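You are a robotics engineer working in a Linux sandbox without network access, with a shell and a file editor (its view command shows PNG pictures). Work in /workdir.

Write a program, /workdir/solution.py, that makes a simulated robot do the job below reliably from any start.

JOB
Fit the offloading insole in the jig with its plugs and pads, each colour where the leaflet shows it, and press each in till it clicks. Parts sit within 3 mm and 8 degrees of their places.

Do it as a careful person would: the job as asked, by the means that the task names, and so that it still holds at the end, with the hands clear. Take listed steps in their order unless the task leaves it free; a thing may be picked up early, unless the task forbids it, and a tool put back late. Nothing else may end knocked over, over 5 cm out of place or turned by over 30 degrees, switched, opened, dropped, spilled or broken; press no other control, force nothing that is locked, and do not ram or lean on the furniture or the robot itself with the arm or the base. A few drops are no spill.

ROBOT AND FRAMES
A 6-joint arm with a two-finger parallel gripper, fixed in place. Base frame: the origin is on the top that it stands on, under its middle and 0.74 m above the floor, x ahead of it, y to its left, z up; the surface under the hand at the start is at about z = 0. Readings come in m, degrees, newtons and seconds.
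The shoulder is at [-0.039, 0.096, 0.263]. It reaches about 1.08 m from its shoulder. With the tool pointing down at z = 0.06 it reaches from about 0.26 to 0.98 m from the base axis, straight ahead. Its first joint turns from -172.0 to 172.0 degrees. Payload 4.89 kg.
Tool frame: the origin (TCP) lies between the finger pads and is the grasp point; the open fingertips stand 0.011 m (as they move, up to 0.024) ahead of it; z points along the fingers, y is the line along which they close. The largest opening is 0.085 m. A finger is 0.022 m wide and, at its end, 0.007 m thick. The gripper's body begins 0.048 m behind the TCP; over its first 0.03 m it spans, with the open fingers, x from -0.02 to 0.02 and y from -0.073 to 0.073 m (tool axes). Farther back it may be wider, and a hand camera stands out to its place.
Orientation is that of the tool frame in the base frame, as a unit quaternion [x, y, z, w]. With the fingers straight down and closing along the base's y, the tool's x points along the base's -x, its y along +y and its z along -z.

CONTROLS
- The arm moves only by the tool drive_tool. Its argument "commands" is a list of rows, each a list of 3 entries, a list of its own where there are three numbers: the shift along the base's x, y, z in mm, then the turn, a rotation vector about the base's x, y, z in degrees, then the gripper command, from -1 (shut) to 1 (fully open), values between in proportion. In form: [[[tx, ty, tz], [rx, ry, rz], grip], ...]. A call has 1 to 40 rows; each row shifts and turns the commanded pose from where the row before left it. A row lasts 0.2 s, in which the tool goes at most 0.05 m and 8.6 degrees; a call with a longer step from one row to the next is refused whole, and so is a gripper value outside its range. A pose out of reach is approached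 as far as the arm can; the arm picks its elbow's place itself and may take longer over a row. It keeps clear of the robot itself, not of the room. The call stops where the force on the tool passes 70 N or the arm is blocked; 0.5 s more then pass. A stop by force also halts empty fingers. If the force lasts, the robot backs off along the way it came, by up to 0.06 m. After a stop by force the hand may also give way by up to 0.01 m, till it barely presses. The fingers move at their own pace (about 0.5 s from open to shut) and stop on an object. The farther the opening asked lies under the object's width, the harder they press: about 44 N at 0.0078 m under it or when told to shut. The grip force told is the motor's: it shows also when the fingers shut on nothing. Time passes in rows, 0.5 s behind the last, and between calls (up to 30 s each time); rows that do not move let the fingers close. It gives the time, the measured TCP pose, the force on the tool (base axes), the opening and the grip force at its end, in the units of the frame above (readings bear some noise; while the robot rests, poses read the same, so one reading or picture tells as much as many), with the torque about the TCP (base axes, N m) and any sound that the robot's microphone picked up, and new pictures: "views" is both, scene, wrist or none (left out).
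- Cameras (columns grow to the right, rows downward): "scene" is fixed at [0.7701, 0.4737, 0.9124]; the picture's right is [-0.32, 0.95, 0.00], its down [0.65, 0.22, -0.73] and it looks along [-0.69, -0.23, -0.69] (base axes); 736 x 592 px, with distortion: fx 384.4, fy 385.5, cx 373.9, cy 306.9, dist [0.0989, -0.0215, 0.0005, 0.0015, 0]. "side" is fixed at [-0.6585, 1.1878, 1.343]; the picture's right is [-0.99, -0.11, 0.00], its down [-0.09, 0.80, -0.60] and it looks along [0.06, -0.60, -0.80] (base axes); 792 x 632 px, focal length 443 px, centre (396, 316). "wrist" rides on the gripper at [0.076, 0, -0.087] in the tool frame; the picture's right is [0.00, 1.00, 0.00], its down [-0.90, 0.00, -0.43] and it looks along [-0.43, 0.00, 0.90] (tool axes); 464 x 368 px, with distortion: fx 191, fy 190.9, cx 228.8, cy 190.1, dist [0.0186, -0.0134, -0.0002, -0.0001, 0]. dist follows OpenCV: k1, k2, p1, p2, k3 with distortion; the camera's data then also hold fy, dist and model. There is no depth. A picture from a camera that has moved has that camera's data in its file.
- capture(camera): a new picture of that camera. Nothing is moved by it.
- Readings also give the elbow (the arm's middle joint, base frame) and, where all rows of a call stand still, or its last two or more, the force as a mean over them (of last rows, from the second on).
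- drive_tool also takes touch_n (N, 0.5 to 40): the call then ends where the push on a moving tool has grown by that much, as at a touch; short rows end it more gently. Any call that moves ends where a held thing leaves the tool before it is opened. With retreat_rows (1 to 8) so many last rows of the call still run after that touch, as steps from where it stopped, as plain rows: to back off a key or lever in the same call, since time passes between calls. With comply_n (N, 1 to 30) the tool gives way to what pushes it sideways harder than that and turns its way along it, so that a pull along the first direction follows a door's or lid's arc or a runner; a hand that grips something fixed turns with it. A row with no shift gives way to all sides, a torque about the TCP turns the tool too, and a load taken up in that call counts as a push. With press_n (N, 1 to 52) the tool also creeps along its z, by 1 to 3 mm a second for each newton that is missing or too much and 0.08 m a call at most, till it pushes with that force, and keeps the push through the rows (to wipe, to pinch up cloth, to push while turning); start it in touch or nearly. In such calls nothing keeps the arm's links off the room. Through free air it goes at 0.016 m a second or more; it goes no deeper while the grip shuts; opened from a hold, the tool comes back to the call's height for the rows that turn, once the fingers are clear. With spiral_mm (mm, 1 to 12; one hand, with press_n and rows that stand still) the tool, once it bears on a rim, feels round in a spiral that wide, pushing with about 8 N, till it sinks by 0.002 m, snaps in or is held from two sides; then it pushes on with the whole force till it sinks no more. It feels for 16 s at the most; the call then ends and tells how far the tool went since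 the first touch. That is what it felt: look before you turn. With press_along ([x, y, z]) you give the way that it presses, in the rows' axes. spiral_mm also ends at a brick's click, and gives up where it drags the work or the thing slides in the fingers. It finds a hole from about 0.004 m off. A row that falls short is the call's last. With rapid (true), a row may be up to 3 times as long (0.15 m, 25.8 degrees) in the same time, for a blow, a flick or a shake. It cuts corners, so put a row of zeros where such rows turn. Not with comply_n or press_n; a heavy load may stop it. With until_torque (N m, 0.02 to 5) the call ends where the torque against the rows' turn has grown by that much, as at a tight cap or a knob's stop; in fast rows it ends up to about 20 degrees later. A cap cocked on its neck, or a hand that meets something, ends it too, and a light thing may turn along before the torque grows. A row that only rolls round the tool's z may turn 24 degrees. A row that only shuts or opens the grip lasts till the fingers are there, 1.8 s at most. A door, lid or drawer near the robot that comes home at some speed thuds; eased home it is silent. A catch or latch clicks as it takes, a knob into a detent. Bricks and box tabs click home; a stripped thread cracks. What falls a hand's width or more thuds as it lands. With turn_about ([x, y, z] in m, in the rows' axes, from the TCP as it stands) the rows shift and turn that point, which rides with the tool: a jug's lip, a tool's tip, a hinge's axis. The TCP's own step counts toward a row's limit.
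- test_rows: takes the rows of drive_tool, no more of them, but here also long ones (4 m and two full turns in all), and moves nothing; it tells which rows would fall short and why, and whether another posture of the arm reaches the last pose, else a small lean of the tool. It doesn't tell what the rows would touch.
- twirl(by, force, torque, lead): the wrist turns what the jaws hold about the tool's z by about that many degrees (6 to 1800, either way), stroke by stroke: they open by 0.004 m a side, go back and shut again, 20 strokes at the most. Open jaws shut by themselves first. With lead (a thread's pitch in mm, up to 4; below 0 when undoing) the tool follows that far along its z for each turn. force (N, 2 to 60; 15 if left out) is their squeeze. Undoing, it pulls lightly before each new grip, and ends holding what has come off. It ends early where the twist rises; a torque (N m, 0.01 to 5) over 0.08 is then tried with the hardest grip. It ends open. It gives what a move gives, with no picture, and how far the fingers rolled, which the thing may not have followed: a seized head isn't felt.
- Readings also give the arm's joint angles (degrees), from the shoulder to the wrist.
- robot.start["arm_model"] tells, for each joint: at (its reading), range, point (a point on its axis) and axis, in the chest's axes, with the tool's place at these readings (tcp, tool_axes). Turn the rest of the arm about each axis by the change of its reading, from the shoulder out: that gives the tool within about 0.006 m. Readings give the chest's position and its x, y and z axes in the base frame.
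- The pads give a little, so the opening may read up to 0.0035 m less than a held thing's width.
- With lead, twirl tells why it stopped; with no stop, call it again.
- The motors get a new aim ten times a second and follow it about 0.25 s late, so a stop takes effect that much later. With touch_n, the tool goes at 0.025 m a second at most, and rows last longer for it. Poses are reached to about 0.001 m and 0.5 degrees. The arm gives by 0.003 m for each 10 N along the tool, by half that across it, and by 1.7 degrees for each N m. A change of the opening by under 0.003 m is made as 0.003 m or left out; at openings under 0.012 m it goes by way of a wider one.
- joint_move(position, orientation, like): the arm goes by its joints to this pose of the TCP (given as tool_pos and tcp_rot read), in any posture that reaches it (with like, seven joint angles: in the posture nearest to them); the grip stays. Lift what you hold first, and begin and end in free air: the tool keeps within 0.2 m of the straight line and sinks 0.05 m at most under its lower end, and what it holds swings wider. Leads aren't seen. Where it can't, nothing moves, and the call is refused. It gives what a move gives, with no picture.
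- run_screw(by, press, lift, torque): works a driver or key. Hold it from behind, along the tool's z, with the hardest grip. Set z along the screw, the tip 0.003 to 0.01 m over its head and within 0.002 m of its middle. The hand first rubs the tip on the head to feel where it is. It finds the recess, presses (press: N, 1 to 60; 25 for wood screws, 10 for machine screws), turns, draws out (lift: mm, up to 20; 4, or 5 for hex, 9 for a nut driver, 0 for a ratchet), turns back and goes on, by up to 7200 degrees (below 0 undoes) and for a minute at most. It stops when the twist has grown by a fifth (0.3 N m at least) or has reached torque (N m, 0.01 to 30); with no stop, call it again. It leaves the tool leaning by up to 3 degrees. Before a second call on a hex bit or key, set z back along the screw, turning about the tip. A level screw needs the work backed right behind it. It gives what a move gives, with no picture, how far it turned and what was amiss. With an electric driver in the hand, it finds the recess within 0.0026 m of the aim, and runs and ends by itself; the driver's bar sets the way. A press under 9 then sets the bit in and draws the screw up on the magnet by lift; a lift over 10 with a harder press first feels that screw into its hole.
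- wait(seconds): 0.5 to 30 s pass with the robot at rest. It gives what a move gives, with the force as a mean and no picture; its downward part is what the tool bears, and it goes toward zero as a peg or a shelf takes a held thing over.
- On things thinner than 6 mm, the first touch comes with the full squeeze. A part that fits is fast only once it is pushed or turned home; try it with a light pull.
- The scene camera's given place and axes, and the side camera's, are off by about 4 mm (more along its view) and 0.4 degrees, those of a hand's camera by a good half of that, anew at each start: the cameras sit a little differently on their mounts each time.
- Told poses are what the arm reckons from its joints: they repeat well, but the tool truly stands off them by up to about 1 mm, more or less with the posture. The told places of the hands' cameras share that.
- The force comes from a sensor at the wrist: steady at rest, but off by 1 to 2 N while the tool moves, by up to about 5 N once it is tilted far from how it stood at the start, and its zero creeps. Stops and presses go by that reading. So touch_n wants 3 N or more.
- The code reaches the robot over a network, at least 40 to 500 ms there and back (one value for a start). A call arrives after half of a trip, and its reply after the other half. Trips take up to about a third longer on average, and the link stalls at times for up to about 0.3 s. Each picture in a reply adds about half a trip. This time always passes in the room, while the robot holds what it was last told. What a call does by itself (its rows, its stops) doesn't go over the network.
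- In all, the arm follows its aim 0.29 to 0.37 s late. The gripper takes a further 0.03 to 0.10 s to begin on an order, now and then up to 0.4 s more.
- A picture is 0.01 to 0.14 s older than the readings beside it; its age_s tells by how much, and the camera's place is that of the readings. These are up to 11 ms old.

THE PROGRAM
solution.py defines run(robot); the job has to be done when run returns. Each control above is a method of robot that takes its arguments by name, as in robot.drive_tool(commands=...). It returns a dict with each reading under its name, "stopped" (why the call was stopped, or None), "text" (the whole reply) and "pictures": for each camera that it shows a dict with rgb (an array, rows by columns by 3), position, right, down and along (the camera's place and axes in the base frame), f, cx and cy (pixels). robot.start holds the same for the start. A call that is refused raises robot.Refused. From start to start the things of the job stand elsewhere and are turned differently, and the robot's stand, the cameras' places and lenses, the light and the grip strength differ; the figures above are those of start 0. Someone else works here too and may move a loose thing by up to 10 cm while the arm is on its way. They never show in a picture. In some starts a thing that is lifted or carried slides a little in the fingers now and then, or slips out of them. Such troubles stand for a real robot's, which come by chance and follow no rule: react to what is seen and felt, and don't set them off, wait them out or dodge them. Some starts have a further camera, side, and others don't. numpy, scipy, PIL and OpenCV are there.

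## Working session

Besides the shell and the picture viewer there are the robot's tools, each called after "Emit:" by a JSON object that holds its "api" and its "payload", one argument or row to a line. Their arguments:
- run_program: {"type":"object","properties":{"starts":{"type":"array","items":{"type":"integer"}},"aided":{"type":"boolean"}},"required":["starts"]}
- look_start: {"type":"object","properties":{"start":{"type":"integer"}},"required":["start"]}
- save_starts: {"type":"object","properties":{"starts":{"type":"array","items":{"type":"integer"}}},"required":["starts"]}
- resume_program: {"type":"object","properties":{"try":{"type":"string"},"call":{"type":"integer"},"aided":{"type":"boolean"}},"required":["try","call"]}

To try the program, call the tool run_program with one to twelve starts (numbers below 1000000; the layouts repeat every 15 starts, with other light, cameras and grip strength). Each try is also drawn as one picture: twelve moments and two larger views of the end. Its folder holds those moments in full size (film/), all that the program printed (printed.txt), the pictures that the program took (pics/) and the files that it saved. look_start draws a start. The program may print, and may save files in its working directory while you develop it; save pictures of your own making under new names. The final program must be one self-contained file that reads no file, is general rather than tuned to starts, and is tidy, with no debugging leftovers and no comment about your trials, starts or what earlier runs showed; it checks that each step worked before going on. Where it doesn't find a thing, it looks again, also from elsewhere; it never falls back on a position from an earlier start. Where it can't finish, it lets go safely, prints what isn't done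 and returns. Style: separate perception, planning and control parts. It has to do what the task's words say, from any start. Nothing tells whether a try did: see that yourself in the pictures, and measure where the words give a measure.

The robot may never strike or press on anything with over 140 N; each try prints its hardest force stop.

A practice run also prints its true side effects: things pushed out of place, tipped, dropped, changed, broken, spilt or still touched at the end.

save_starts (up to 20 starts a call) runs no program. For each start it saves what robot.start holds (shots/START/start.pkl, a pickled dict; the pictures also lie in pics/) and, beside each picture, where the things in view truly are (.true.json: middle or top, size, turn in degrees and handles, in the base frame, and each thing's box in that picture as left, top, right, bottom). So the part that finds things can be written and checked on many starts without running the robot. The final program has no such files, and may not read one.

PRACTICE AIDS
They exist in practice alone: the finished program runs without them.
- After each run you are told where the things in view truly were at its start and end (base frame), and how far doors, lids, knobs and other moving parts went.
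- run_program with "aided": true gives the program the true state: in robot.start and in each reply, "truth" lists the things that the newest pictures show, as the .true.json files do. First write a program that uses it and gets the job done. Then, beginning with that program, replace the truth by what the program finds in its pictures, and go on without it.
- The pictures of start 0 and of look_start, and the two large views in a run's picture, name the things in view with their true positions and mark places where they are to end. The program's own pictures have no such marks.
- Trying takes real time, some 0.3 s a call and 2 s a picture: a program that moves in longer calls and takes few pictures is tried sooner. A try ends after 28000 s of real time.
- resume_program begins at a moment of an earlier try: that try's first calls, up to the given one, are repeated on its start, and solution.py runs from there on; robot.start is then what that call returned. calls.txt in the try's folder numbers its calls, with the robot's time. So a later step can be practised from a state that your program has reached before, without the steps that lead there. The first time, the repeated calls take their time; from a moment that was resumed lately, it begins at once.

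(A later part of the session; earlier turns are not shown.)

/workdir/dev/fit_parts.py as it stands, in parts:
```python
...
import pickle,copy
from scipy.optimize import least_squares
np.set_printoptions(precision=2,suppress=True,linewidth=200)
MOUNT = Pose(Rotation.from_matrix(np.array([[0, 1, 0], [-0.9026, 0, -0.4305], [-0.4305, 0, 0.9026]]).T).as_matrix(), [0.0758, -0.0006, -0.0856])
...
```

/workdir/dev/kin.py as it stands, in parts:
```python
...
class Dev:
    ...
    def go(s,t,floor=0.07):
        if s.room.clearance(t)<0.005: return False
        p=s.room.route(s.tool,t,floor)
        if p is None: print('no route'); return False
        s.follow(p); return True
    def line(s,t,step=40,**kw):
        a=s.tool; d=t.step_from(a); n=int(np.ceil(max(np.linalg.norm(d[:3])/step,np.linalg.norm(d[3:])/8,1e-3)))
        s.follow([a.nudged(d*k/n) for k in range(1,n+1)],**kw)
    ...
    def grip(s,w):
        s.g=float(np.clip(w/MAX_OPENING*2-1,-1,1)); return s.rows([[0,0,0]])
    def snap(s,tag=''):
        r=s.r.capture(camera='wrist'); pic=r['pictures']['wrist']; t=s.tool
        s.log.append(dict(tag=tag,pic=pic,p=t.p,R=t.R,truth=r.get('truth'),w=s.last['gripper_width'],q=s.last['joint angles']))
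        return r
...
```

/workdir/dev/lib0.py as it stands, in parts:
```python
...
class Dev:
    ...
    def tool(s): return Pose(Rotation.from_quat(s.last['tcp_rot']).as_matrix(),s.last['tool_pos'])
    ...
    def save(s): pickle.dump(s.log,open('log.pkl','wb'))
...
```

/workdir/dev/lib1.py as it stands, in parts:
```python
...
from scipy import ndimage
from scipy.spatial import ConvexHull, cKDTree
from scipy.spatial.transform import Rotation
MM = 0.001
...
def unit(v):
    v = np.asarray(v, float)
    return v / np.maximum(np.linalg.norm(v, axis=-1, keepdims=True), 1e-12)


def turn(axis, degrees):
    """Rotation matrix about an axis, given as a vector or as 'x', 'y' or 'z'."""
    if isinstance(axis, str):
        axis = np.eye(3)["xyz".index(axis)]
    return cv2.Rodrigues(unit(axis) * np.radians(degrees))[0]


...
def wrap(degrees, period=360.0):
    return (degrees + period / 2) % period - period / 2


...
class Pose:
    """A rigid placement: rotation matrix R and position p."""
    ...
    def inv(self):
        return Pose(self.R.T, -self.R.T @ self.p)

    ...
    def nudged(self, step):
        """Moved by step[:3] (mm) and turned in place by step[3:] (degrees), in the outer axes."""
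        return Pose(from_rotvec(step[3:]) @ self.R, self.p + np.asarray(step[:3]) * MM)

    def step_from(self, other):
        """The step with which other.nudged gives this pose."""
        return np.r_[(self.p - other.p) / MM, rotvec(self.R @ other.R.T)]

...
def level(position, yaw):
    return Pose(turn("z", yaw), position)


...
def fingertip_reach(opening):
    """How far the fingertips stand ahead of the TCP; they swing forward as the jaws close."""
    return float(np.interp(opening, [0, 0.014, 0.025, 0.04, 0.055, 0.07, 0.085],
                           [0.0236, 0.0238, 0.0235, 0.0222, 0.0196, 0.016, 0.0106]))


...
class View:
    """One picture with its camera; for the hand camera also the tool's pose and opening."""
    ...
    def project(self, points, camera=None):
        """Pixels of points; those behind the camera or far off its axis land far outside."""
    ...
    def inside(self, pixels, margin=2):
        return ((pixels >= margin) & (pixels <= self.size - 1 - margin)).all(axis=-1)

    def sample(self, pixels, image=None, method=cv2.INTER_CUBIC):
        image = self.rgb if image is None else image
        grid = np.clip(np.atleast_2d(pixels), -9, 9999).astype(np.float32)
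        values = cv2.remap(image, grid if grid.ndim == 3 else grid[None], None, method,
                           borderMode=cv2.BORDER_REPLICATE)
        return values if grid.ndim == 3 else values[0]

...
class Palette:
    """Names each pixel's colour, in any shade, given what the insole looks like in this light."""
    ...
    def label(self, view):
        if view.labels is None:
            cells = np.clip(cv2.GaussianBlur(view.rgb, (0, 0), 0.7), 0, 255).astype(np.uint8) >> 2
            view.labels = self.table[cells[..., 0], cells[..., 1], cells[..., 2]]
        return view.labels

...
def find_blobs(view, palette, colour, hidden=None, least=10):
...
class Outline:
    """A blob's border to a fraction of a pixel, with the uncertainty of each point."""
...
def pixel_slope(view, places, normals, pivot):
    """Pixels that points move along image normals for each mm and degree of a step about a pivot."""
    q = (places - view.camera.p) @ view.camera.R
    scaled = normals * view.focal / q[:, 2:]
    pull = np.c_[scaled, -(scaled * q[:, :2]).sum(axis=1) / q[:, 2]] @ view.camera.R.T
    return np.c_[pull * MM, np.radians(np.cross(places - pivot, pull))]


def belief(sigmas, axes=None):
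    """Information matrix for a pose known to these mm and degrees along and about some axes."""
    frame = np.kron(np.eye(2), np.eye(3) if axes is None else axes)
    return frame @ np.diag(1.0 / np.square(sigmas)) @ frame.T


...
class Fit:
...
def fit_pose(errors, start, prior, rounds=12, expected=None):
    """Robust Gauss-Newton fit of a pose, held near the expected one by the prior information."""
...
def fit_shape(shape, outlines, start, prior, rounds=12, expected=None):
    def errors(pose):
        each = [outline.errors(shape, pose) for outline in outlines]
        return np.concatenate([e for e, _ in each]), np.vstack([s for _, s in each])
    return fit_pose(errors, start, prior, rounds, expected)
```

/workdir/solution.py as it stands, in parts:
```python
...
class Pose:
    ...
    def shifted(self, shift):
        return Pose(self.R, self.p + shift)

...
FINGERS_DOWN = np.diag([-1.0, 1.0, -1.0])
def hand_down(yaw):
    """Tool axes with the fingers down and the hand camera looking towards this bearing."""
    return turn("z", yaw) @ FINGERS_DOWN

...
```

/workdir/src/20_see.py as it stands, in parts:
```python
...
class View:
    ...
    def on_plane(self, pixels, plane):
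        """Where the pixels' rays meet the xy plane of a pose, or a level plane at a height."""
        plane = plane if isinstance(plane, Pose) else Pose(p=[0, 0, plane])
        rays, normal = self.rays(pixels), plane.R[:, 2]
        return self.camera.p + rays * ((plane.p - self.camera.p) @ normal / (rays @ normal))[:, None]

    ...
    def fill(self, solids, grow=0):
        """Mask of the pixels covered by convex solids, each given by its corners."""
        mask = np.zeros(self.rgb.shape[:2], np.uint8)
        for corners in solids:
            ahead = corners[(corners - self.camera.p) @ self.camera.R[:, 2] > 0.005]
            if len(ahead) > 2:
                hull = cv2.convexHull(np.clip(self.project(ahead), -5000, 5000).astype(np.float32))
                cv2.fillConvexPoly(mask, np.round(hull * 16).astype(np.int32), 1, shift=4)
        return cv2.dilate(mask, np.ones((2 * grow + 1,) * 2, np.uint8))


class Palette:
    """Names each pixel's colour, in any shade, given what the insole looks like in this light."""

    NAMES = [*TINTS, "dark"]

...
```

View /workdir/pics/v.png

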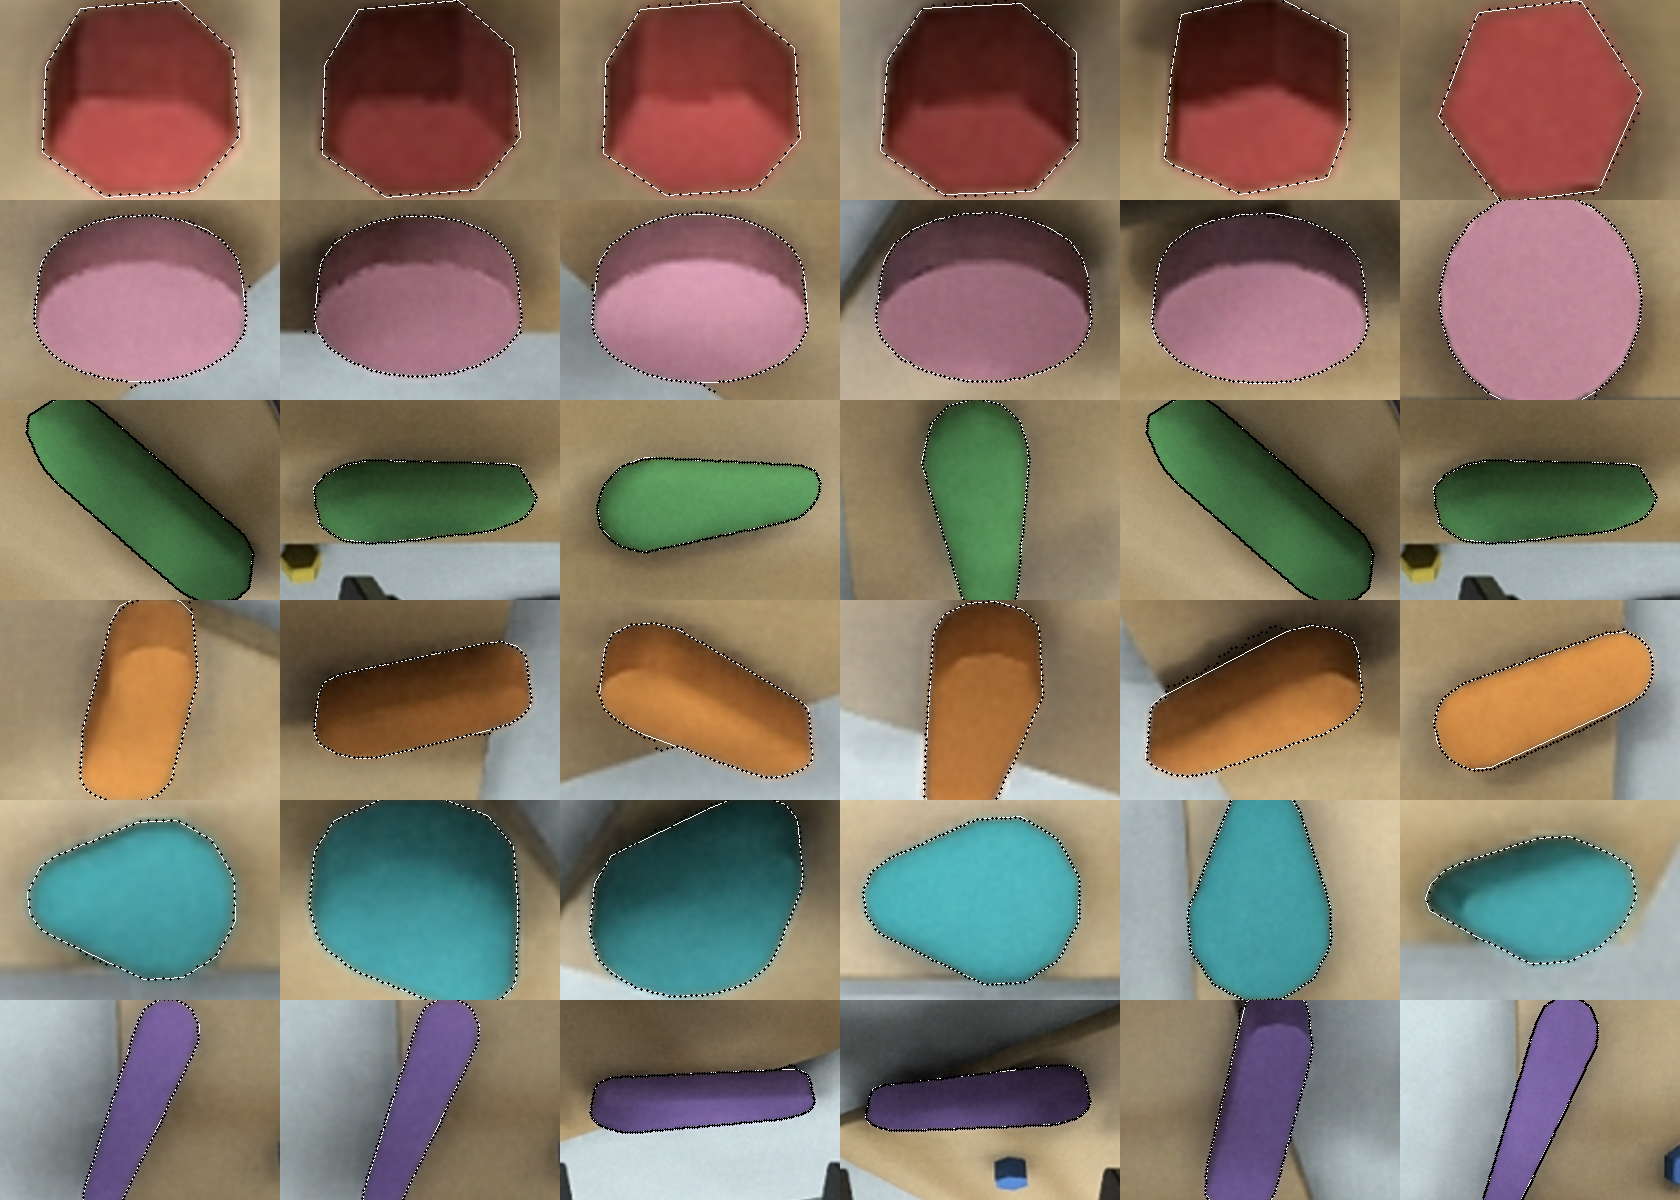

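```bash
cd /workdir
cat > dev/fing.py <<'E'
from lib1 import *
import pickle
MOUNT = Pose(Rotation.from_matrix(np.array([[0, 1, 0], [-0.9026, 0, -0.4305], [-0.4305, 0, 0.9026]]).T).as_matrix(), [0.0758, -0.0006, -0.0856])
log=pickle.load(open('runs/004_start10/log.pkl','rb'))
ims=[]
for i in(59,61,62,63,64,65):
    v=View(log[i]['pic']); v.camera=MOUNT.nudged([.66,.96,-2.73,.05,-.02,.12]); w=log[i]['w']; tip=fingertip_reach(w)
    im=cv2.resize((255*(v.rgb/255)**.6).astype(np.uint8),None,fx=2,fy=2,interpolation=cv2.INTER_CUBIC)
    for s in(-1,1):
        P=np.array([[x,s*(w/2+y),tip-z] for x in(-.011,.011) for y in(0,.007) for z in(0,.0375)])
        cv2.polylines(im,[cv2.convexHull(((v.project(P)+.25)*2).round().astype(np.int32))],True,(255,0,0),1)
        P=np.array([[x,s*(w/2+y),tip-z] for x in(-.014,.014) for y,z in((0.003,.02),(.016,.03),(.003,.06),(.036,.06))])
        cv2.polylines(im,[cv2.convexHull(((v.project(P)+.25)*2).round().astype(np.int32))],True,(0,255,0),1)
    ims.append(im[380:736,164:764])
cv2.imwrite('pics/v.png',np.vstack([np.hstack(ims[:3]),np.hstack(ims[3:])])[...,::-1])
# outer outline
FIX=MOUNT.inv()@MOUNT.nudged([.66,.96,-2.73,.05,-.02,.12])
I=level([.221,.23,.023],-90)@Pose(p=[.00022,.00053,0])
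X,Y=np.meshgrid(np.arange(-150,150,.25),np.arange(-60,60,.25)); acc=[]
pal=Palette([197,198,188])
for i in range(10):
    v=View(log[i]['pic']); v.camera=v.told@FIX; uv=v.project(I(np.stack([X,Y,0*X],-1)*MM)); g=v.sample(uv)
    b=g[...,2].copy(); b[~v.inside(uv)|(uv[...,1]>215)]=np.nan; acc.append(b/np.nanpercentile(b,85))
m=np.nanmedian(acc,0); m=np.nan_to_num(m); mx=ndimage.maximum_filter(m,13); mn=ndimage.minimum_filter(m,13)
k=(((m>(mx+mn)/2+.03)&(mx-mn>.15))|((mx-mn<=.15)&(m>.65))).astype(np.uint8); k=cv2.morphologyEx(k,cv2.MORPH_OPEN,np.ones((5,5)))
lab,n=ndimage.label(k); k=(lab==lab[240,280]).astype(np.uint8)
c=max(cv2.findContours(k,cv2.RETR_EXTERNAL,cv2.CHAIN_APPROX_NONE)[0],key=len); a=cv2.approxPolyDP(c,1.3,True)[:,0]
print(len(a),(a*.25+[-150,-60]).tolist())
E
python3 dev/fing.py 2>&1 | grep -v -i warn
```

```text
49 [[143.0, 13.25], [142.0, 3.75], [139.25, -3.75], [133.0, -12.5], [128.5, -16.0], [119.25, -22.0], [110.5, -26.75], [81.0, -44.5], [68.5, -49.75], [55.5, -51.75], [-2.0, -46.0], [-26.0, -43.0], [-96.5, -37.25], [-100.0, -37.5], [-115.0, -35.5], [-124.25, -31.75], [-132.25, -25.5], [-138.0, -18.0], [-141.5, -9.25], [-142.5, -1.25], [-141.25, 9.75], [-137.0, 19.75], [-132.0, 26.0], [-126.25, 30.5], [-121.75, 33.0], [-115.25, 35.5], [-107.5, 36.75], [-56.25, 34.0], [-43.0, 33.75], [-33.5, 34.25], [-19.25, 36.25], [-7.0, 39.25], [-0.25, 40.25], [4.25, 41.75], [25.75, 46.5], [31.5, 48.25], [43.5, 50.5], [52.75, 51.5], [65.0, 51.0], [73.5, 49.75], [83.5, 49.25], [84.5, 48.75], [112.25, 46.5], [113.25, 46.0], [116.75, 45.75], [124.75, 42.5], [132.75, 36.75], [138.0, 30.5], [141.75, 21.5]]
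```

View /workdir/pics/v.png

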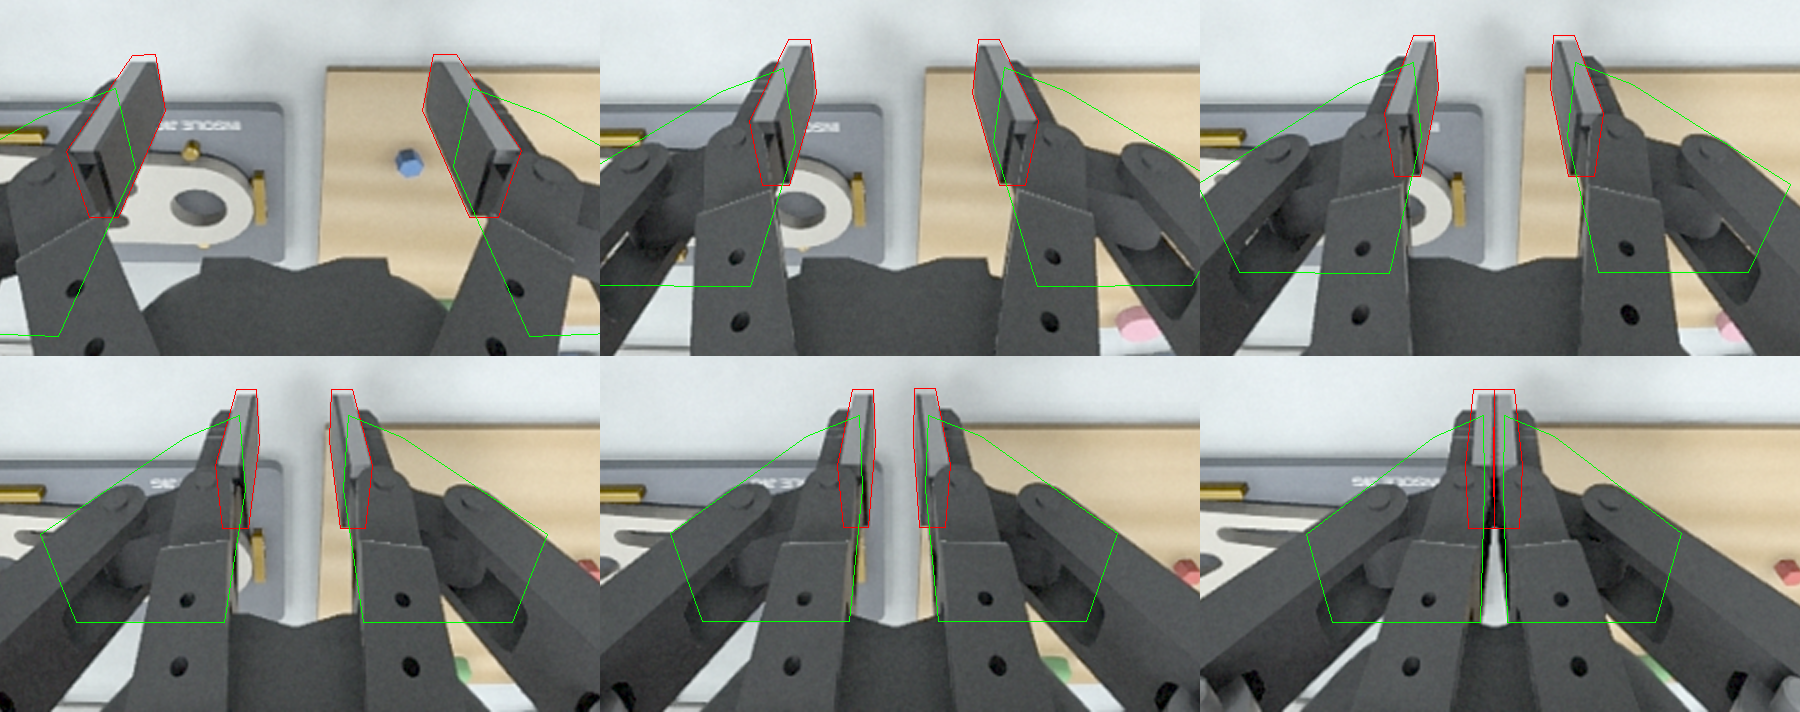

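```bash
cd /workdir; cat > src/10_kit.py <<'E'

# ======================================================================================
# Geometry: the hand and the kit
# ======================================================================================

MAX_OPENING = 0.085
FINGER_WIDTH = 0.022
FINGER_THICKNESS = 0.007


def fingertip_reach(opening):
    """How far the fingertips stand ahead of the TCP; they swing forward as the jaws close."""
    return float(np.interp(opening, [0, 0.014, 0.025, 0.04, 0.055, 0.07, 0.085],
                           [0.0236, 0.0238, 0.0235, 0.0222, 0.0196, 0.016, 0.0106]))


def hand_solids(opening):
    """Convex pieces (tool frame) that cover what the hand camera sees of the hand."""
    tip, half = fingertip_reach(opening), opening / 2
    solids = [np.array(list(itertools.product((-0.02, 0.03), (-0.09, 0.09), (-0.075, -0.05))))]
    for side in (-1, 1):
        for width, section in ((0.011, [(0, 0), (0.007, 0), (0, 0.04), (0.014, 0.04), (0.014, 0.012)]),
                               (0.015, [(0.002, 0.03), (0.018, 0.028), (0.045, 0.06), (0, 0.085), (0.055, 0.085)])):
            solids.append(np.array([[x, side * (half + y), tip - z] for x in (-width, width) for y, z in section]))
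    return solids


def rounded_outline(circles, corners, grow=0.0):
    """Anticlockwise convex outline round regular polygons, each given as (x, y, radius) in mm."""
    a = np.arange(corners) * 2 * np.pi / corners
    points = np.vstack([np.c_[x + (r + grow) * np.cos(a), y + (r + grow) * np.sin(a)] for x, y, r in circles])
    return points[ConvexHull(points).vertices] * MM


def at_height(outline, z):
    return np.c_[outline, np.full(len(outline), z)]


class Shape:
    """A convex part: an upright wall round an outline, under a crown that narrows to the top.

    Its frame lies in the middle of its underside and has the insole's axes when it is fitted.
    """

    WALL = 0.0094

    def __init__(self, circles, corners, crown, play, symmetry=1):
        outline = rounded_outline(circles, corners)
        self.middle = outline.mean(axis=0)
        self.outline = outline - self.middle
        self.pocket = rounded_outline(circles, corners, play) - self.middle
        layers = [(0, 1), (self.WALL, 1)] + [(self.WALL + z * MM, scale) for z, scale in crown]
        self.points = np.vstack([at_height(self.outline * scale, z) for z, scale in layers])
        self.height = self.points[:, 2].max()
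        self.centre = np.array([0, 0, self.height / 2])
        self.radius = np.linalg.norm(self.outline, axis=1).max()
        self.symmetry = symmetry

    def equivalents(self):
        """The turns about its axis after which the part looks the same."""
        return [Pose(turn("z", 360 * k / self.symmetry)) for k in range(self.symmetry)]


def dome(height):
    return [(height * np.sin(a), np.cos(a)) for a in np.radians([24, 46, 68, 86])]


HEXAGON = Shape([(0, 0, 8.08)], 6, [(1.0, 0.92)], 0.46, 6)
HEEL = Shape([(-108, 0, 18)], 24, [(1.0, 0.93)], 0.4, 24)
ARCH = Shape([(-54, 12, 7), (-16, 14, 12)], 12, dome(7), 0.4)
WEDGE = Shape([(-62, -20, 9.5), (-6, -27, 6.5)], 12, dome(3), 0.4)
DOME = Shape([(12, -3, 7), (29, 0, 14)], 12, dome(5), 0.4)
TOE_BAR = Shape([(98, 2, 7.5), (84, -22, 6)], 12, dome(3), 0.4)

SHAPE_OF = {"red": HEXAGON, "yellow": HEXAGON, "blue": HEXAGON, "pink": HEEL,
            "purple": WEDGE, "green": ARCH, "orange": TOE_BAR, "teal": DOME}

# Colours as log(red / green), log(blue / green) and brightness, all relative to the insole's.
TINTS = {"red": (0.78, -0.01, 0.9), "yellow": (0.09, -0.75, 1.0), "blue": (-0.39, 0.43, 0.85),
         "pink": (0.34, 0.17, 1.0), "purple": (0.2, 0.51, 0.95), "green": (-0.51, -0.43, 0.8),
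         "orange": (0.4, -0.62, 1.05), "teal": (-0.74, 0.09, 0.85),
         "wood": (0.13, -0.23, 0.97), "insole": (0.0, 0.0, 1.0), "table": (-0.05, 0.07, 1.0),
         "jig": (-0.1, 0.2, 0.65)}


@dataclass(eq=False)
class Socket:
    """A pocket of the insole. The insole's frame lies on its top, with x towards the toes."""
    name: str
    shape: Shape
    place: np.ndarray

    @property
    def rim(self):
        return self.shape.pocket + self.place

    def mouth(self, insole):
        return insole @ Pose(p=[*self.place, 0])


SOCKETS = [Socket(name, HEXAGON, np.array(place) * MM) for name, place in (
    ("big toe", (116, 26)), ("first ball", (63, 36)), ("second ball", (66, 18)),
    ("third ball", (64, 0)), ("fourth ball", (58, -17.5)), ("fifth ball", (50, -35)))]
SOCKETS += [Socket(name, shape, shape.middle) for name, shape in (
    ("heel", HEEL), ("side wedge", WEDGE), ("arch", ARCH), ("toe bar", TOE_BAR), ("forefoot dome", DOME))]

INSOLE_EDGE = MM * np.array([
@@EDGE@@])
INSOLE_TOP = 0.023
BOARD_TOP = 0.008
JIG = np.array([[-0.163, -0.07], [0.163, -0.07], [0.163, 0.078], [-0.163, 0.078]])
E
python3 - <<'E'
import numpy as np
a=np.array([[143.0, 13.25], [142.0, 3.75], [139.25, -3.75], [133.0, -12.5], [128.5, -16.0], [110.5, -26.75], [81.0, -44.5], [75,-47.5],[68.5, -49.75], [55.5, -51.75],[30,-49.3], [-2.0, -46.0], [-26.0, -43.0],[-60,-40.3], [-100.0, -37.5], [-115.0, -35.5], [-124.25, -31.75], [-132.25, -25.5], [-138.0, -18.0], [-141.5, -9.25], [-142.5, -1.25], [-141.25, 9.75], [-137.0, 19.75], [-132.0, 26.0], [-124, 32], [-115.25, 35.5], [-107.5, 36.75],[-82,35.3], [-56.25, 34.0], [-43.0, 33.75], [-33.5, 34.25], [-19.25, 36.25], [4.25, 41.75], [31.5, 48.0], [43.5, 50.5], [52.75, 51.5], [65.0, 51.0], [84.5, 48.75], [108, 46.7], [116.75, 45.75], [124.75,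 42.5], [132.75, 36.75], [138.0, 30.5], [141.75, 21.5]])[::-1]
np.save('/workdir/dev/edge.npy',a)
E
cat > dev/setedge.py <<'E'
import numpy as np,re,textwrap
a=np.load('/workdir/dev/edge.npy'); s=open('/workdir/src/10_kit.py').read()
t='\n'.join(textwrap.wrap(', '.join(f'({x:.2f},_{y:.2f})' for x,y in a),104,initial_indent='    ',subsequent_indent='    ')).replace('_',' ')
s=re.sub(r'(INSOLE_EDGE = MM \* np.array\(\[\n).*?(\]\)\nINSOLE_TOP)',lambda m:m[1]+t+m[2],s,flags=re.S); open('/workdir/src/10_kit.py','w').write(s)
E
python3 dev/setedge.py
cat > src/24_insole.py <<'E'

# ======================================================================================
# Perception: the insole and the hand camera's mount
# ======================================================================================

def edge_samples(polygon, spacing):
    """Points on the sides of a polygon in the insole's top, clear of its corners, and their tangents."""
    points, tangents = [], []
    for a, b in zip(polygon, np.roll(polygon, -1, axis=0)):
        length = np.linalg.norm(b - a)
        count = max(1, int((length - 2 * MM) / spacing))
        for t in (np.arange(count) - (count - 1) / 2) * spacing / length + 0.5:
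            points.append(a + (b - a) * t)
            tangents.append((b - a) / length)
    return at_height(np.array(points), 0), at_height(np.array(tangents), 0)


def fit_insole(view, guess, sigmas, empty=SOCKETS, hidden=None, reaches=(5, 2.5, 1.5)):
    """Fits the insole's edge and the rims of its empty pockets; also tells the share that matched."""
    samples = [edge_samples(INSOLE_EDGE[::-1], 2.5 * MM)] + [edge_samples(s.rim, 1.5 * MM) for s in empty]
    points, tangents = (np.vstack(column) for column in zip(*samples))
    grey = view.rgb @ np.array([0.15, 0.25, 0.6], np.float32)
    fit = Fit(guess, 9.0, np.zeros((6, 6)))
    for reach in reaches:
        pixels = view.project(fit.pose(points))
        along = unit(view.project(fit.pose(points + 0.1 * MM * tangents)) - pixels)
        normals = np.c_[-along[:, 1], along[:, 0]]
        offset, found = nearest_rise(view, grey, pixels, normals, reach)
        visible = view.inside(pixels, 4)
        if hidden is not None:
            visible &= view.sample(pixels, hidden, cv2.INTER_NEAREST) == 0
        use = found & visible
        if use.sum() < 25:
            return fit, 0.0
        edges = (pixels + offset[:, None] * normals)[use]

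        def errors(pose):
            places = pose(points[use])
            return (((edges - view.project(places)) * normals[use]).sum(axis=1) / 0.15,
                    pixel_slope(view, places, normals[use], pose.p) / 0.15)
        fit = fit_pose(errors, fit.pose, belief(sigmas), 6, guess)
    return fit, float((np.abs(errors(fit.pose)[0]) < 4).sum() / visible.sum())


def nearest_rise(view, grey, pixels, normals, reach):
    """Offsets along the normals to the nearest strong step from dark to light."""
    steps = np.arange(-reach - 0.75, reach + 0.76, 0.25)
    profile = view.sample(pixels[:, None] + steps[None, :, None] * normals[:, None], grey)
    rise, at, rows = profile[:, 4:] - profile[:, :-4], steps[2:-2], np.arange(len(pixels))
    peak = (rise[:, 1:-1] >= rise[:, :-2]) & (rise[:, 1:-1] > rise[:, 2:])
    k = 1 + np.argmax(peak * rise[:, 1:-1] * np.exp(-0.5 * (at[1:-1] / reach) ** 2), axis=1)
    before, top, after = rise[rows, k - 1], rise[rows, k], rise[rows, k + 1]
    offset = at[k] + 0.25 * np.clip((before - after) / (2 * (before - 2 * top + after) - 1e-6), -1, 1)
    return offset, peak[rows, k - 1] & (top > 6)


def calibrate(views, fits, insole):
    """The hand camera's offset from its told pose, and the insole's pose, from several sightings."""
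    seen = [view.camera.inv() @ fit.pose for view, fit in zip(views, fits)]
    wobble = np.diag(np.square([0.12, 0.12, 0.12, 0.03, 0.03, 0.03]))
    roots = [np.linalg.cholesky(np.linalg.inv(np.linalg.inv(fit.information + 1e-3 * np.eye(6)) + wobble)).T
             for fit in fits]
    flat = level([*insole.p[:2], INSOLE_TOP], insole.yaw)

    def residuals(x):
        offset, pose = Pose().nudged(x[:6]), flat.nudged(x[6:])
        gaps = [root @ (view.told @ offset @ relative).step_from(pose)
                for view, relative, root in zip(views, seen, roots)]
        return np.concatenate(gaps + [x / [3, 3, 3, 0.3, 0.3, 0.3, 50, 50, 0.5, 0.1, 0.1, 20]])
    x = least_squares(residuals, np.zeros(12), loss="soft_l1", f_scale=2.0).x
    return Pose().nudged(x[:6]), flat.nudged(x[6:])


def insole_colour(views, insole):
    """The insole's colour in this light, from pixels that are not overexposed where there are any."""
    spots = insole(MM * np.array([(x, y, 0) for x, y in (
        (-134, 0), (-108, 27), (-108, -27), (-80, 0), (-76, 20), (-50, -2), (-30, -5), (0, -12), (0, 22),
        (20, 30), (20, -30), (42, 28), (85, 30), (88, 15), (115, 0), (130, 10), (72, -34))]))
    colours = []
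    for view in views:
        pixels = view.project(spots)
        clear = view.inside(pixels, 4) & (view.sample(pixels, view.hand_mask(), cv2.INTER_NEAREST) == 0)
        colours.extend(view.sample(pixels, cv2.blur(view.rgb, (3, 3)))[clear])
    colours = np.array(colours)
    usable = colours[colours.max(axis=1) <= max(246, np.percentile(colours.max(axis=1), 15))]
    return np.median(usable / usable[:, 1:2], axis=0) * np.median(colours[:, 1])
E
python3 - <<'E'
s=open('/workdir/src/20_see.py').read()
s=s.replace('''        return cv2.dilate(mask, np.ones((2 * grow + 1,) * 2, np.uint8))
''','''        return cv2.dilate(mask, np.ones((2 * grow + 1,) * 2, np.uint8))

    def hand_mask(self):
        if self.tool is None:
            return self.fill([])
        return self.fill([self.tool(solid) for solid in hand_solids(self.opening)], 3)
''')
open('/workdir/src/20_see.py','w').write(s)
s=open('/workdir/src/00_head.py').read()
s=s.replace('from scipy.spatial import','from scipy.optimize import least_squares\nfrom scipy.spatial import',1)
open('/workdir/src/00_head.py','w').write(s)
E
cat src/[012]*.py > dev/lib1.py
cat > dev/fit_edge.py <<'E'
from lib1 import *
import lib1,pickle,time
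np.set_printoptions(precision=2,suppress=True,linewidth=200)
MOUNT = Pose(Rotation.from_matrix(np.array([[0, 1, 0], [-0.9026, 0, -0.4305], [-0.4305, 0, 0.9026]]).T).as_matrix(), [0.0758, -0.0006, -0.0856])
log=pickle.load(open('runs/004_start10/log.pkl','rb'))
V=[]
for l in log[:10]:
    v=View(l['pic']); v.tool=v.told@MOUNT.inv(); v.opening=l['w']; V.append(v)
I=level([.221,.23,.023],-90)
for it in range(4):
    t=time.time(); F=[fit_insole(v,I,[5,5,5,1,1,2],hidden=v.hand_mask()) for v in V]
    off,I=calibrate(V,[f for f,_ in F],I); print((MOUNT@off).step_from(MOUNT),I.p/MM,I.yaw,np.array([q for _,q in F]),np.array([f.misfit for f,_ in F]).mean(),time.time()-t)
    for v in V: v.camera=v.told@off
    E=lib1.INSOLE_EDGE; n=len(E); A=[];b=[]
    N=unit(np.roll(E,-1,0)-np.roll(E,1,0))[:,::-1]*[1,-1]
    for v,(f,_) in zip(V,F):
        if it==0: break
        g=v.rgb@np.array([.15,.25,.6],np.float32); hm=v.hand_mask()
        for i in range(n):
            j=(i+1)%n; m=max(2,int(np.linalg.norm(E[j]-E[i])/.0015)); t=(np.arange(m)[:,None]+.5)/m; P=at_height(E[i]*(1-t)+E[j]*t,0)
            no=unit(E[j]-E[i])[::-1]*[1,-1]; uv=v.project(f.pose(P)); al=unit(v.project(f.pose(P-np.r_[E[j]-E[i],0]*.01))-uv); nn=np.c_[-al[:,1],al[:,0]]
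            o,ok=nearest_rise(v,g,uv,nn,1.5); ok&=v.inside(uv,4)&(v.sample(uv,hm,cv2.INTER_NEAREST)==0)
            d=(f.pose.inv()(v.on_plane(uv+o[:,None]*nn,f.pose))-P)[:,:2]@no
            for k in np.flatnonzero(ok):
                r=np.zeros(n); r[i]=(1-t[k,0])*N[i]@no; r[j]=t[k,0]*N[j]@no; A.append(r); b.append(d[k]/MM)
    if A:
        A=np.array(A);b=np.array(b); x=least_squares(lambda x:A@x-b,np.zeros(n),loss='cauchy',f_scale=.15).x; print(np.abs(x).max(),np.median(np.abs(A@x-b)))
        lib1.INSOLE_EDGE=E+N*x[:,None]*MM
np.save('dev/edge.npy',lib1.INSOLE_EDGE/MM); print(insole_colour(V,I))
E
python3 dev/fit_edge.py; python3 dev/setedge.py
```

```text
[ 0.6   0.88 -2.56  0.01 -0.    0.15] [221.51 229.78  22.97] -90.05626549774558 [0.99 0.98 0.98 0.99 0.99 0.99 1.   0.99 1.   0.97] 0.41712811852870396 0.16329693794250488
[ 0.61  0.88 -2.57  0.01 -0.    0.14] [221.51 229.78  22.98] -90.05269472894095 [0.99 0.98 0.98 0.99 0.99 1.   1.   0.99 1.   0.97] 0.41700654297941286 0.1528918743133545
0.4527889848138092 0.0692152057525291
[ 0.57  0.88 -2.66  0.02  0.01  0.13] [221.53 229.77  23.  ] -90.0363152982752 [1.   0.99 0.99 0.99 1.   1.   1.   1.   1.   0.98] 0.3073667884683604 0.15045714378356934
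0.10717430941076367 0.06720124201126312
[ 0.56  0.91 -2.73  0.03  0.02  0.13] [221.52 229.74  23.  ] -90.04330748711635 [1.   0.99 0.99 0.99 1.   1.   1.   1.   1.   0.98] 0.2951809588256452 0.16210341453552246
0.08406647036408262 0.06624385715210718
[180.69 181.48 171.36]
```

```bash
cd /workdir; cat > dev/kin2.py <<'E'
exec(open('/workdir/dev/kin.py').read())
E
cat > dev/e3.py <<'E'
def run(robot):
    np.set_printoptions(precision=2,suppress=True,linewidth=200)
    T0={t['name']:t for t in robot.start['truth']}
    a=Dev(robot,level([0.668,-0.09,0],-135))
    fix=[Pose()]
    def look(tag=''):
        r=a.snap(tag); v=View(r['pictures']['wrist']); v.tool=v.told@MOUNT.inv(); v.opening=a.last['gripper_width']; v.camera=v.told@fix[0]; v.truth=r['truth']; return v
    def aim(pt,yaw,tilt,dist,off,minz=0.05):
        R=hand_down(yaw)@turn('y',-tilt)
        d=R@MOUNT.R@[0,-np.sin(np.radians(off)),np.cos(np.radians(off))]
        t=Pose(R,np.array(pt)-d*dist-R@MOUNT.p); t.p[2]=max(t.p[2],minz); ok=a.go(t)
        if not ok: print('NOGO',pt,yaw)
    def say(tag,r): print(tag,np.array(r['tool_pos'])/MM,r['force'],r['gripper_width'],r['finger_force'],(r['stopped'] or '')[:70],[l for l in r['text'].split('\n') if 'sound' in l or 'click' in l or 'heard' in l],r['time'])
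    I=level([.46,.148,.023],-135); V=[];F=[]
    for yaw,dist in[(-45,.2),(-45,.14),(45,.15),(135,.14)]:
        aim(I.p,yaw,0,dist,15); v=look('insole'); f,q=fit_insole(v,I,[5,5,5,1,1,2],hidden=v.hand_mask(),reaches=(8,5,2.5,1.5)); V.append(v);F.append(f)
    fix[0],I=calibrate(V,F,I); print((MOUNT@fix[0]).step_from(MOUNT),I.p/MM,I.yaw)
    for v in V: v.camera=v.told@fix[0]
    pal=Palette(insole_colour(V,I))
    print('fine')
    v0=None
    for s in([0,0,0],[.2,0,0],[.2,0,0],[.2,0,0],[.5,0,0],[-.5,0,0],[0,.3,0],[0,1,0]):
        a.rows([s]); v=look(); f,q=fit_insole(v,I,[3,3,3,.01,.01,.01],hidden=v.hand_mask()); true=v.camera.p-(f.pose.p-I.p)
        if v0 is None: v0=(v.told.p,true)
        print(s,(v.told.p-v0[0])/MM,(true-v0[1])/MM)
    for name,col,near,sock in[('firm plug','blue',[.61,.341],3),('medium plug','yellow',[.818,.464],2)]:
        sh=HEXAGON; aim([*near,.01],40,0,.2,15); v=look()
        t=min([t for t in v.truth if t['name']==name],key=lambda t:np.linalg.norm(np.array(t['centre'][:2])-near)); c=np.array(t['centre']); O=[]
        for d in([0.076,0],[0.02,0.06],[0.02,-.06]):
            a.go(Pose(hand_down(40),c*[1,1,0]+turn('z',40)@[*d,.045]),.04); v=look(col)
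            O.append(Outline(min(find_blobs(v,pal,col),key=lambda b:np.linalg.norm(b.pixel-v.project(c)))))
        for yaw in (40,100):
          aim(c,yaw,25,.06,25,0.035); look('close')
        f=min([fit_shape(sh,O,level(c-[0,0,.005],y),belief([20,20,20,1,1,30]),30) for y in(0,30)],key=lambda f:f.misfit); P=level(f.pose.p,f.pose.yaw)
        print(name,t['centre'],t['yaw'],P.p/MM,P.yaw,f.misfit)
        yaw=40+wrap(P.yaw-40,60); G=Pose(hand_down(yaw),P.p+[0,0,.004+.0238])
        a.g=.026/.085*2-1; a.go(G.shifted([0,0,.02]),.05); a.line(G); say('at',a.last)
        say('grip',a.grip(0.011)); v=look('grip'); hold=v.tool.inv()@P
        a.rows([[0,0,25]]); say('lift',a.last)
        sockt=SOCKETS[sock].mouth(I); hold=min([hold@e for e in sh.equivalents()],key=lambda h:abs(wrap(Pose((sockt@h.inv()).R@FINGERS_DOWN).yaw-40)))
        a.go(sockt.shifted([0,0,.004])@hold.inv(),.06)
        for k in range(2):
            v=look('hover'); f,q=fit_insole(v,I,[3,3,3,.1,.1,.1],hidden=v.hand_mask()|v.fill([(v.tool@hold)(sh.points)],4))
            o=Outline(min(find_blobs(v,pal,col),key=lambda b:np.linalg.norm(b.pixel-v.project((v.tool@hold).p))))
            g=fit_shape(sh,[o],v.tool@hold,belief([2,2,.2,1,1,2])); print('hand',g.pose.step_from(v.tool@hold),g.misfit,(v.tool.inv()@g.pose).p/MM,'insole',f.pose.step_from(I),q)
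            d=SOCKETS[sock].mouth(f.pose).step_from(g.pose); print('to go',d)
            if k==0: a.rows([[d[0],d[1],0]])
        z0=a.tool.p[2]/MM+d[2]
        r=a.rows([[d[0],d[1],0]]+[[0,0,(d[2]-3.3)/8]]*8,touch_n=4); say('down',r); print('depth',z0-r['tool_pos'][2]/MM); look('in')
        say('open',a.grip(0.02)); a.rows([[0,0,15]]); v=look('rel'); print([t for t in v.truth if t['name']==name and t['centre'][0]<.55])
        a.grip(0); a.rows([[0,0,-5]])
        r=a.rows([[0,0,-1]]*20,touch_n=4); say('touch',r)
        for k in range(8):
            r=a.rows([[0,0,-1.5]]); say('press',r)
            if abs(r['force'][2])>42: break
        a.rows([[0,0,30]]); a.grip(.085); v=look('done'); print([t for t in v.truth if t['name']==name and t['centre'][0]<.55])
    a.go(Pose(hand_down(20),[.42,.2,.15]))
    q=a.last['joint angles']; print(q)
    for yaw in(20,110):
        try:
            r=robot.joint_move(position=[.42,.2,.15],orientation=Rotation.from_matrix(hand_down(yaw)).as_quat().tolist(),like=[q[0],q[1]+15,0,q[3]-15,q[4]-180,-90,wrap(q[0]-yaw+180)]); print(r['text']); break
        except robot.Refused as e: print('refused',e)
    a.save()
E
cat src/[012]*.py dev/kin.py dev/e3.py > solution.py
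```

```text
(no output)
```

Emit:
{"api": "run_program", "payload": {
  "starts": [14],
  "aided": true
}}

```text
start 14: the program ran to its end; ended at 141 s after 104 calls; force stops 0; side effects: none; picture: runs/006_start14/film.png
truly, at the start (base frame, m): heel plug middle [0.875, 0.363, 0.013], turned -30.0 degrees; arch pad middle [0.805, 0.248, 0.016], turned 164.0 degrees; side wedge middle [0.291, -0.168, 0.014], turned -89.0 degrees; forefoot dome middle [0.209, -0.2, 0.015], turned -136.0 degrees; toe bar middle [0.741, 0.493, 0.014], turned -29.0 degrees; soft plug middle [0.422, -0.15, 0.005], turned -154.0 degrees; medium plug middle [0.818, 0.464, 0.005], turned 167.0 degrees; firm plug middle [0.61, 0.341, 0.013], turned -120.0 degrees; soft plug middle [0.652, 0.427, 0.013], turned 176.0 degrees; offloading insole middle [0.46, 0.148, 0.017], turned -135.0 degrees; insole jig middle [0.463, 0.145, 0.01], turned -135.0 degrees; insole left board middle [0.716, 0.348, 0.004], turned -135.0 degrees
truly, at the end (base frame, m): heel plug middle [0.875, 0.363, 0.013], turned -30.0 degrees; arch pad middle [0.805, 0.248, 0.016], turned 164.0 degrees; side wedge middle [0.291, -0.168, 0.014], turned -89.0 degrees; forefoot dome middle [0.209, -0.2, 0.015], turned -136.0 degrees; toe bar middle [0.741, 0.493, 0.014], turned -29.0 degrees; medium plug middle [0.427, 0.088, 0.019], turned 165.0 degrees; firm plug middle [0.416, 0.102, 0.019], turned -135.0 degrees; soft plug middle [0.652, 0.427, 0.013], turned 176.0 degrees; offloading insole middle [0.461, 0.148, 0.017], turned -135.0 degrees; insole jig middle [0.463, 0.145, 0.01], turned -135.0 degrees; insole left board middle [0.716, 0.348, 0.004], turned -135.0 degrees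; insole leaflet middle [0.683, -0.07, 0.133], turned -138.0 degrees; insole right board middle [0.26, -0.107, 0.004], turned -135.0 degrees
ess [416.1 103.5  48.2] [-5.6, 0.3, 29.8] 0.0 31.2  [] 75.9
press [416.2 103.4  48.2] [-6.8, 0.8, 35.7] 0.0 30.8  [] 77.0
[{'name': 'firm plug', 'centre': [0.415, 0.102, 0.019], 'size': [0.016, 0.014, 0.01], 'yaw': -135.0, 'tilt': 0, 'foot_top_z': [0.014, 0.025]}]
NOGO [0.818, 0.464, 0.01] 40
medium plug [0.818, 0.464, 0.005] 167.0 [818.04 463.74   0.28] -12.909957160847588 1.7366262274753936
at [818.4 463.3  28.2] [0.1, 0.1, 0.3] 0.0259 0.0  [] 99.6
grip [818.8 463.3  28.1] [0.0, -0.2, 0.4] 0.0141 17.8  [] 101.2
lift [818.4 463.1  53.5] [-0.3, 0.0, 0.0] 0.0141 17.6  [] 102.8
hand [ 0.08 -0.75  0.04 -0.25  0.09 -0.45] 1.6400120354645928 [ 0.22  0.39 27.73] insole [ 0.01  0.16 -0.02  0.02  0.01  0.1 ] 1.0
to go [-0.05  1.26 -3.67  0.48  0.27  0.38]
hand [ 0.36 -0.6  -0.01 -0.14  0.01 -1.14] 1.1596527256548599 [-0.08  0.3  27.78] insole [-0.03  0.13  0.1   0.02 -0.    0.13] 1.0
to go [ 0.33 -0.73 -3.52  0.36  0.36  1.12]
down [426.6  88.   50. ] [-0.3, -0.2, 0.5] 0.0141 17.9 stopped in row 8: the force on the tool changed by as much as was aske [] 111.6
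depth 0.7764832396954802
open [426.6  88.   50. ] [-0.2, 0.1, 0.7] 0.0205 0.1  [] 113.3
[{'name': 'medium plug', 'centre': [0.426, 0.088, 0.019], 'size': [0.016, 0.014, 0.01], 'yaw': 165.0, 'tilt': 180, 'foot_top_z': [0.014, 0.025]}]
touch [427.   88.2  48.7] [-0.1, 0.3, 0.2] 0.0 30.5 stopped in row 14: the force on the tool changed by as much as was ask [] 121.2
press [427.1  88.2  48.7] [-0.4, 0.6, 3.1] 0.0 30.4  [] 122.3
press [427.1  88.2  48.6] [-1.7, 0.3, 9.1] 0.0 30.8  [] 123.4
press [427.2  88.2  48.6] [-2.8, 0.4, 12.7] 0.0 30.7  [] 124.6
press [427.2  88.2  48.5] [-4.1, 0.6, 19.0] 0.0 30.7  [] 125.7
press [427.3  88.3  48.5] [-4.5, 0.6, 22.0] 0.0 30.5  [] 126.9
press [427.4  88.3  48.5] [-5.9, 0.9, 27.9] 0.0 30.9  [] 128.0
press [427.4  88.4  48.4] [-6.8, 1.1, 30.9] 0.0 31.1  [] 129.2
press [427.5  88.4  48.4] [-7.6, 1.2, 37.0] 0.0 30.0  [] 130.3
[{'name': 'medium plug', 'centre': [0.427, 0.088, 0.019], 'size': [0.016, 0.014, 0.01], 'yaw': 165.0, 'tilt': 180, 'foot_top_z': [0.014, 0.025]}]
[10.2, 4.1, 0.0, 134.7, 139.0, 90.2, -9.5]
time: 141.0
tool_pos: [0.4199, 0.2001, 0.1502]
tcp_rot: [-0.174, 0.985, 0.001, -0.002]
force: [0.3, 0.1, 0.1]
ft_torque: [-0.02, 0.07, -0.01]
gripper_width: 0.0851
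finger_force: 0.0
joint angles: [10.0, 26.5, 0.0, 103.4, -50.3, -89.9, 169.9]
elbow: [0.245, 0.04, 0.643]
chest position: [-0.0001, 0.0001, 0.263]
chest axes: [[1.0, 0.0, 0.0], [0.0, 1.0, 0.0], [0.0, 0.0, 1.0]]
```

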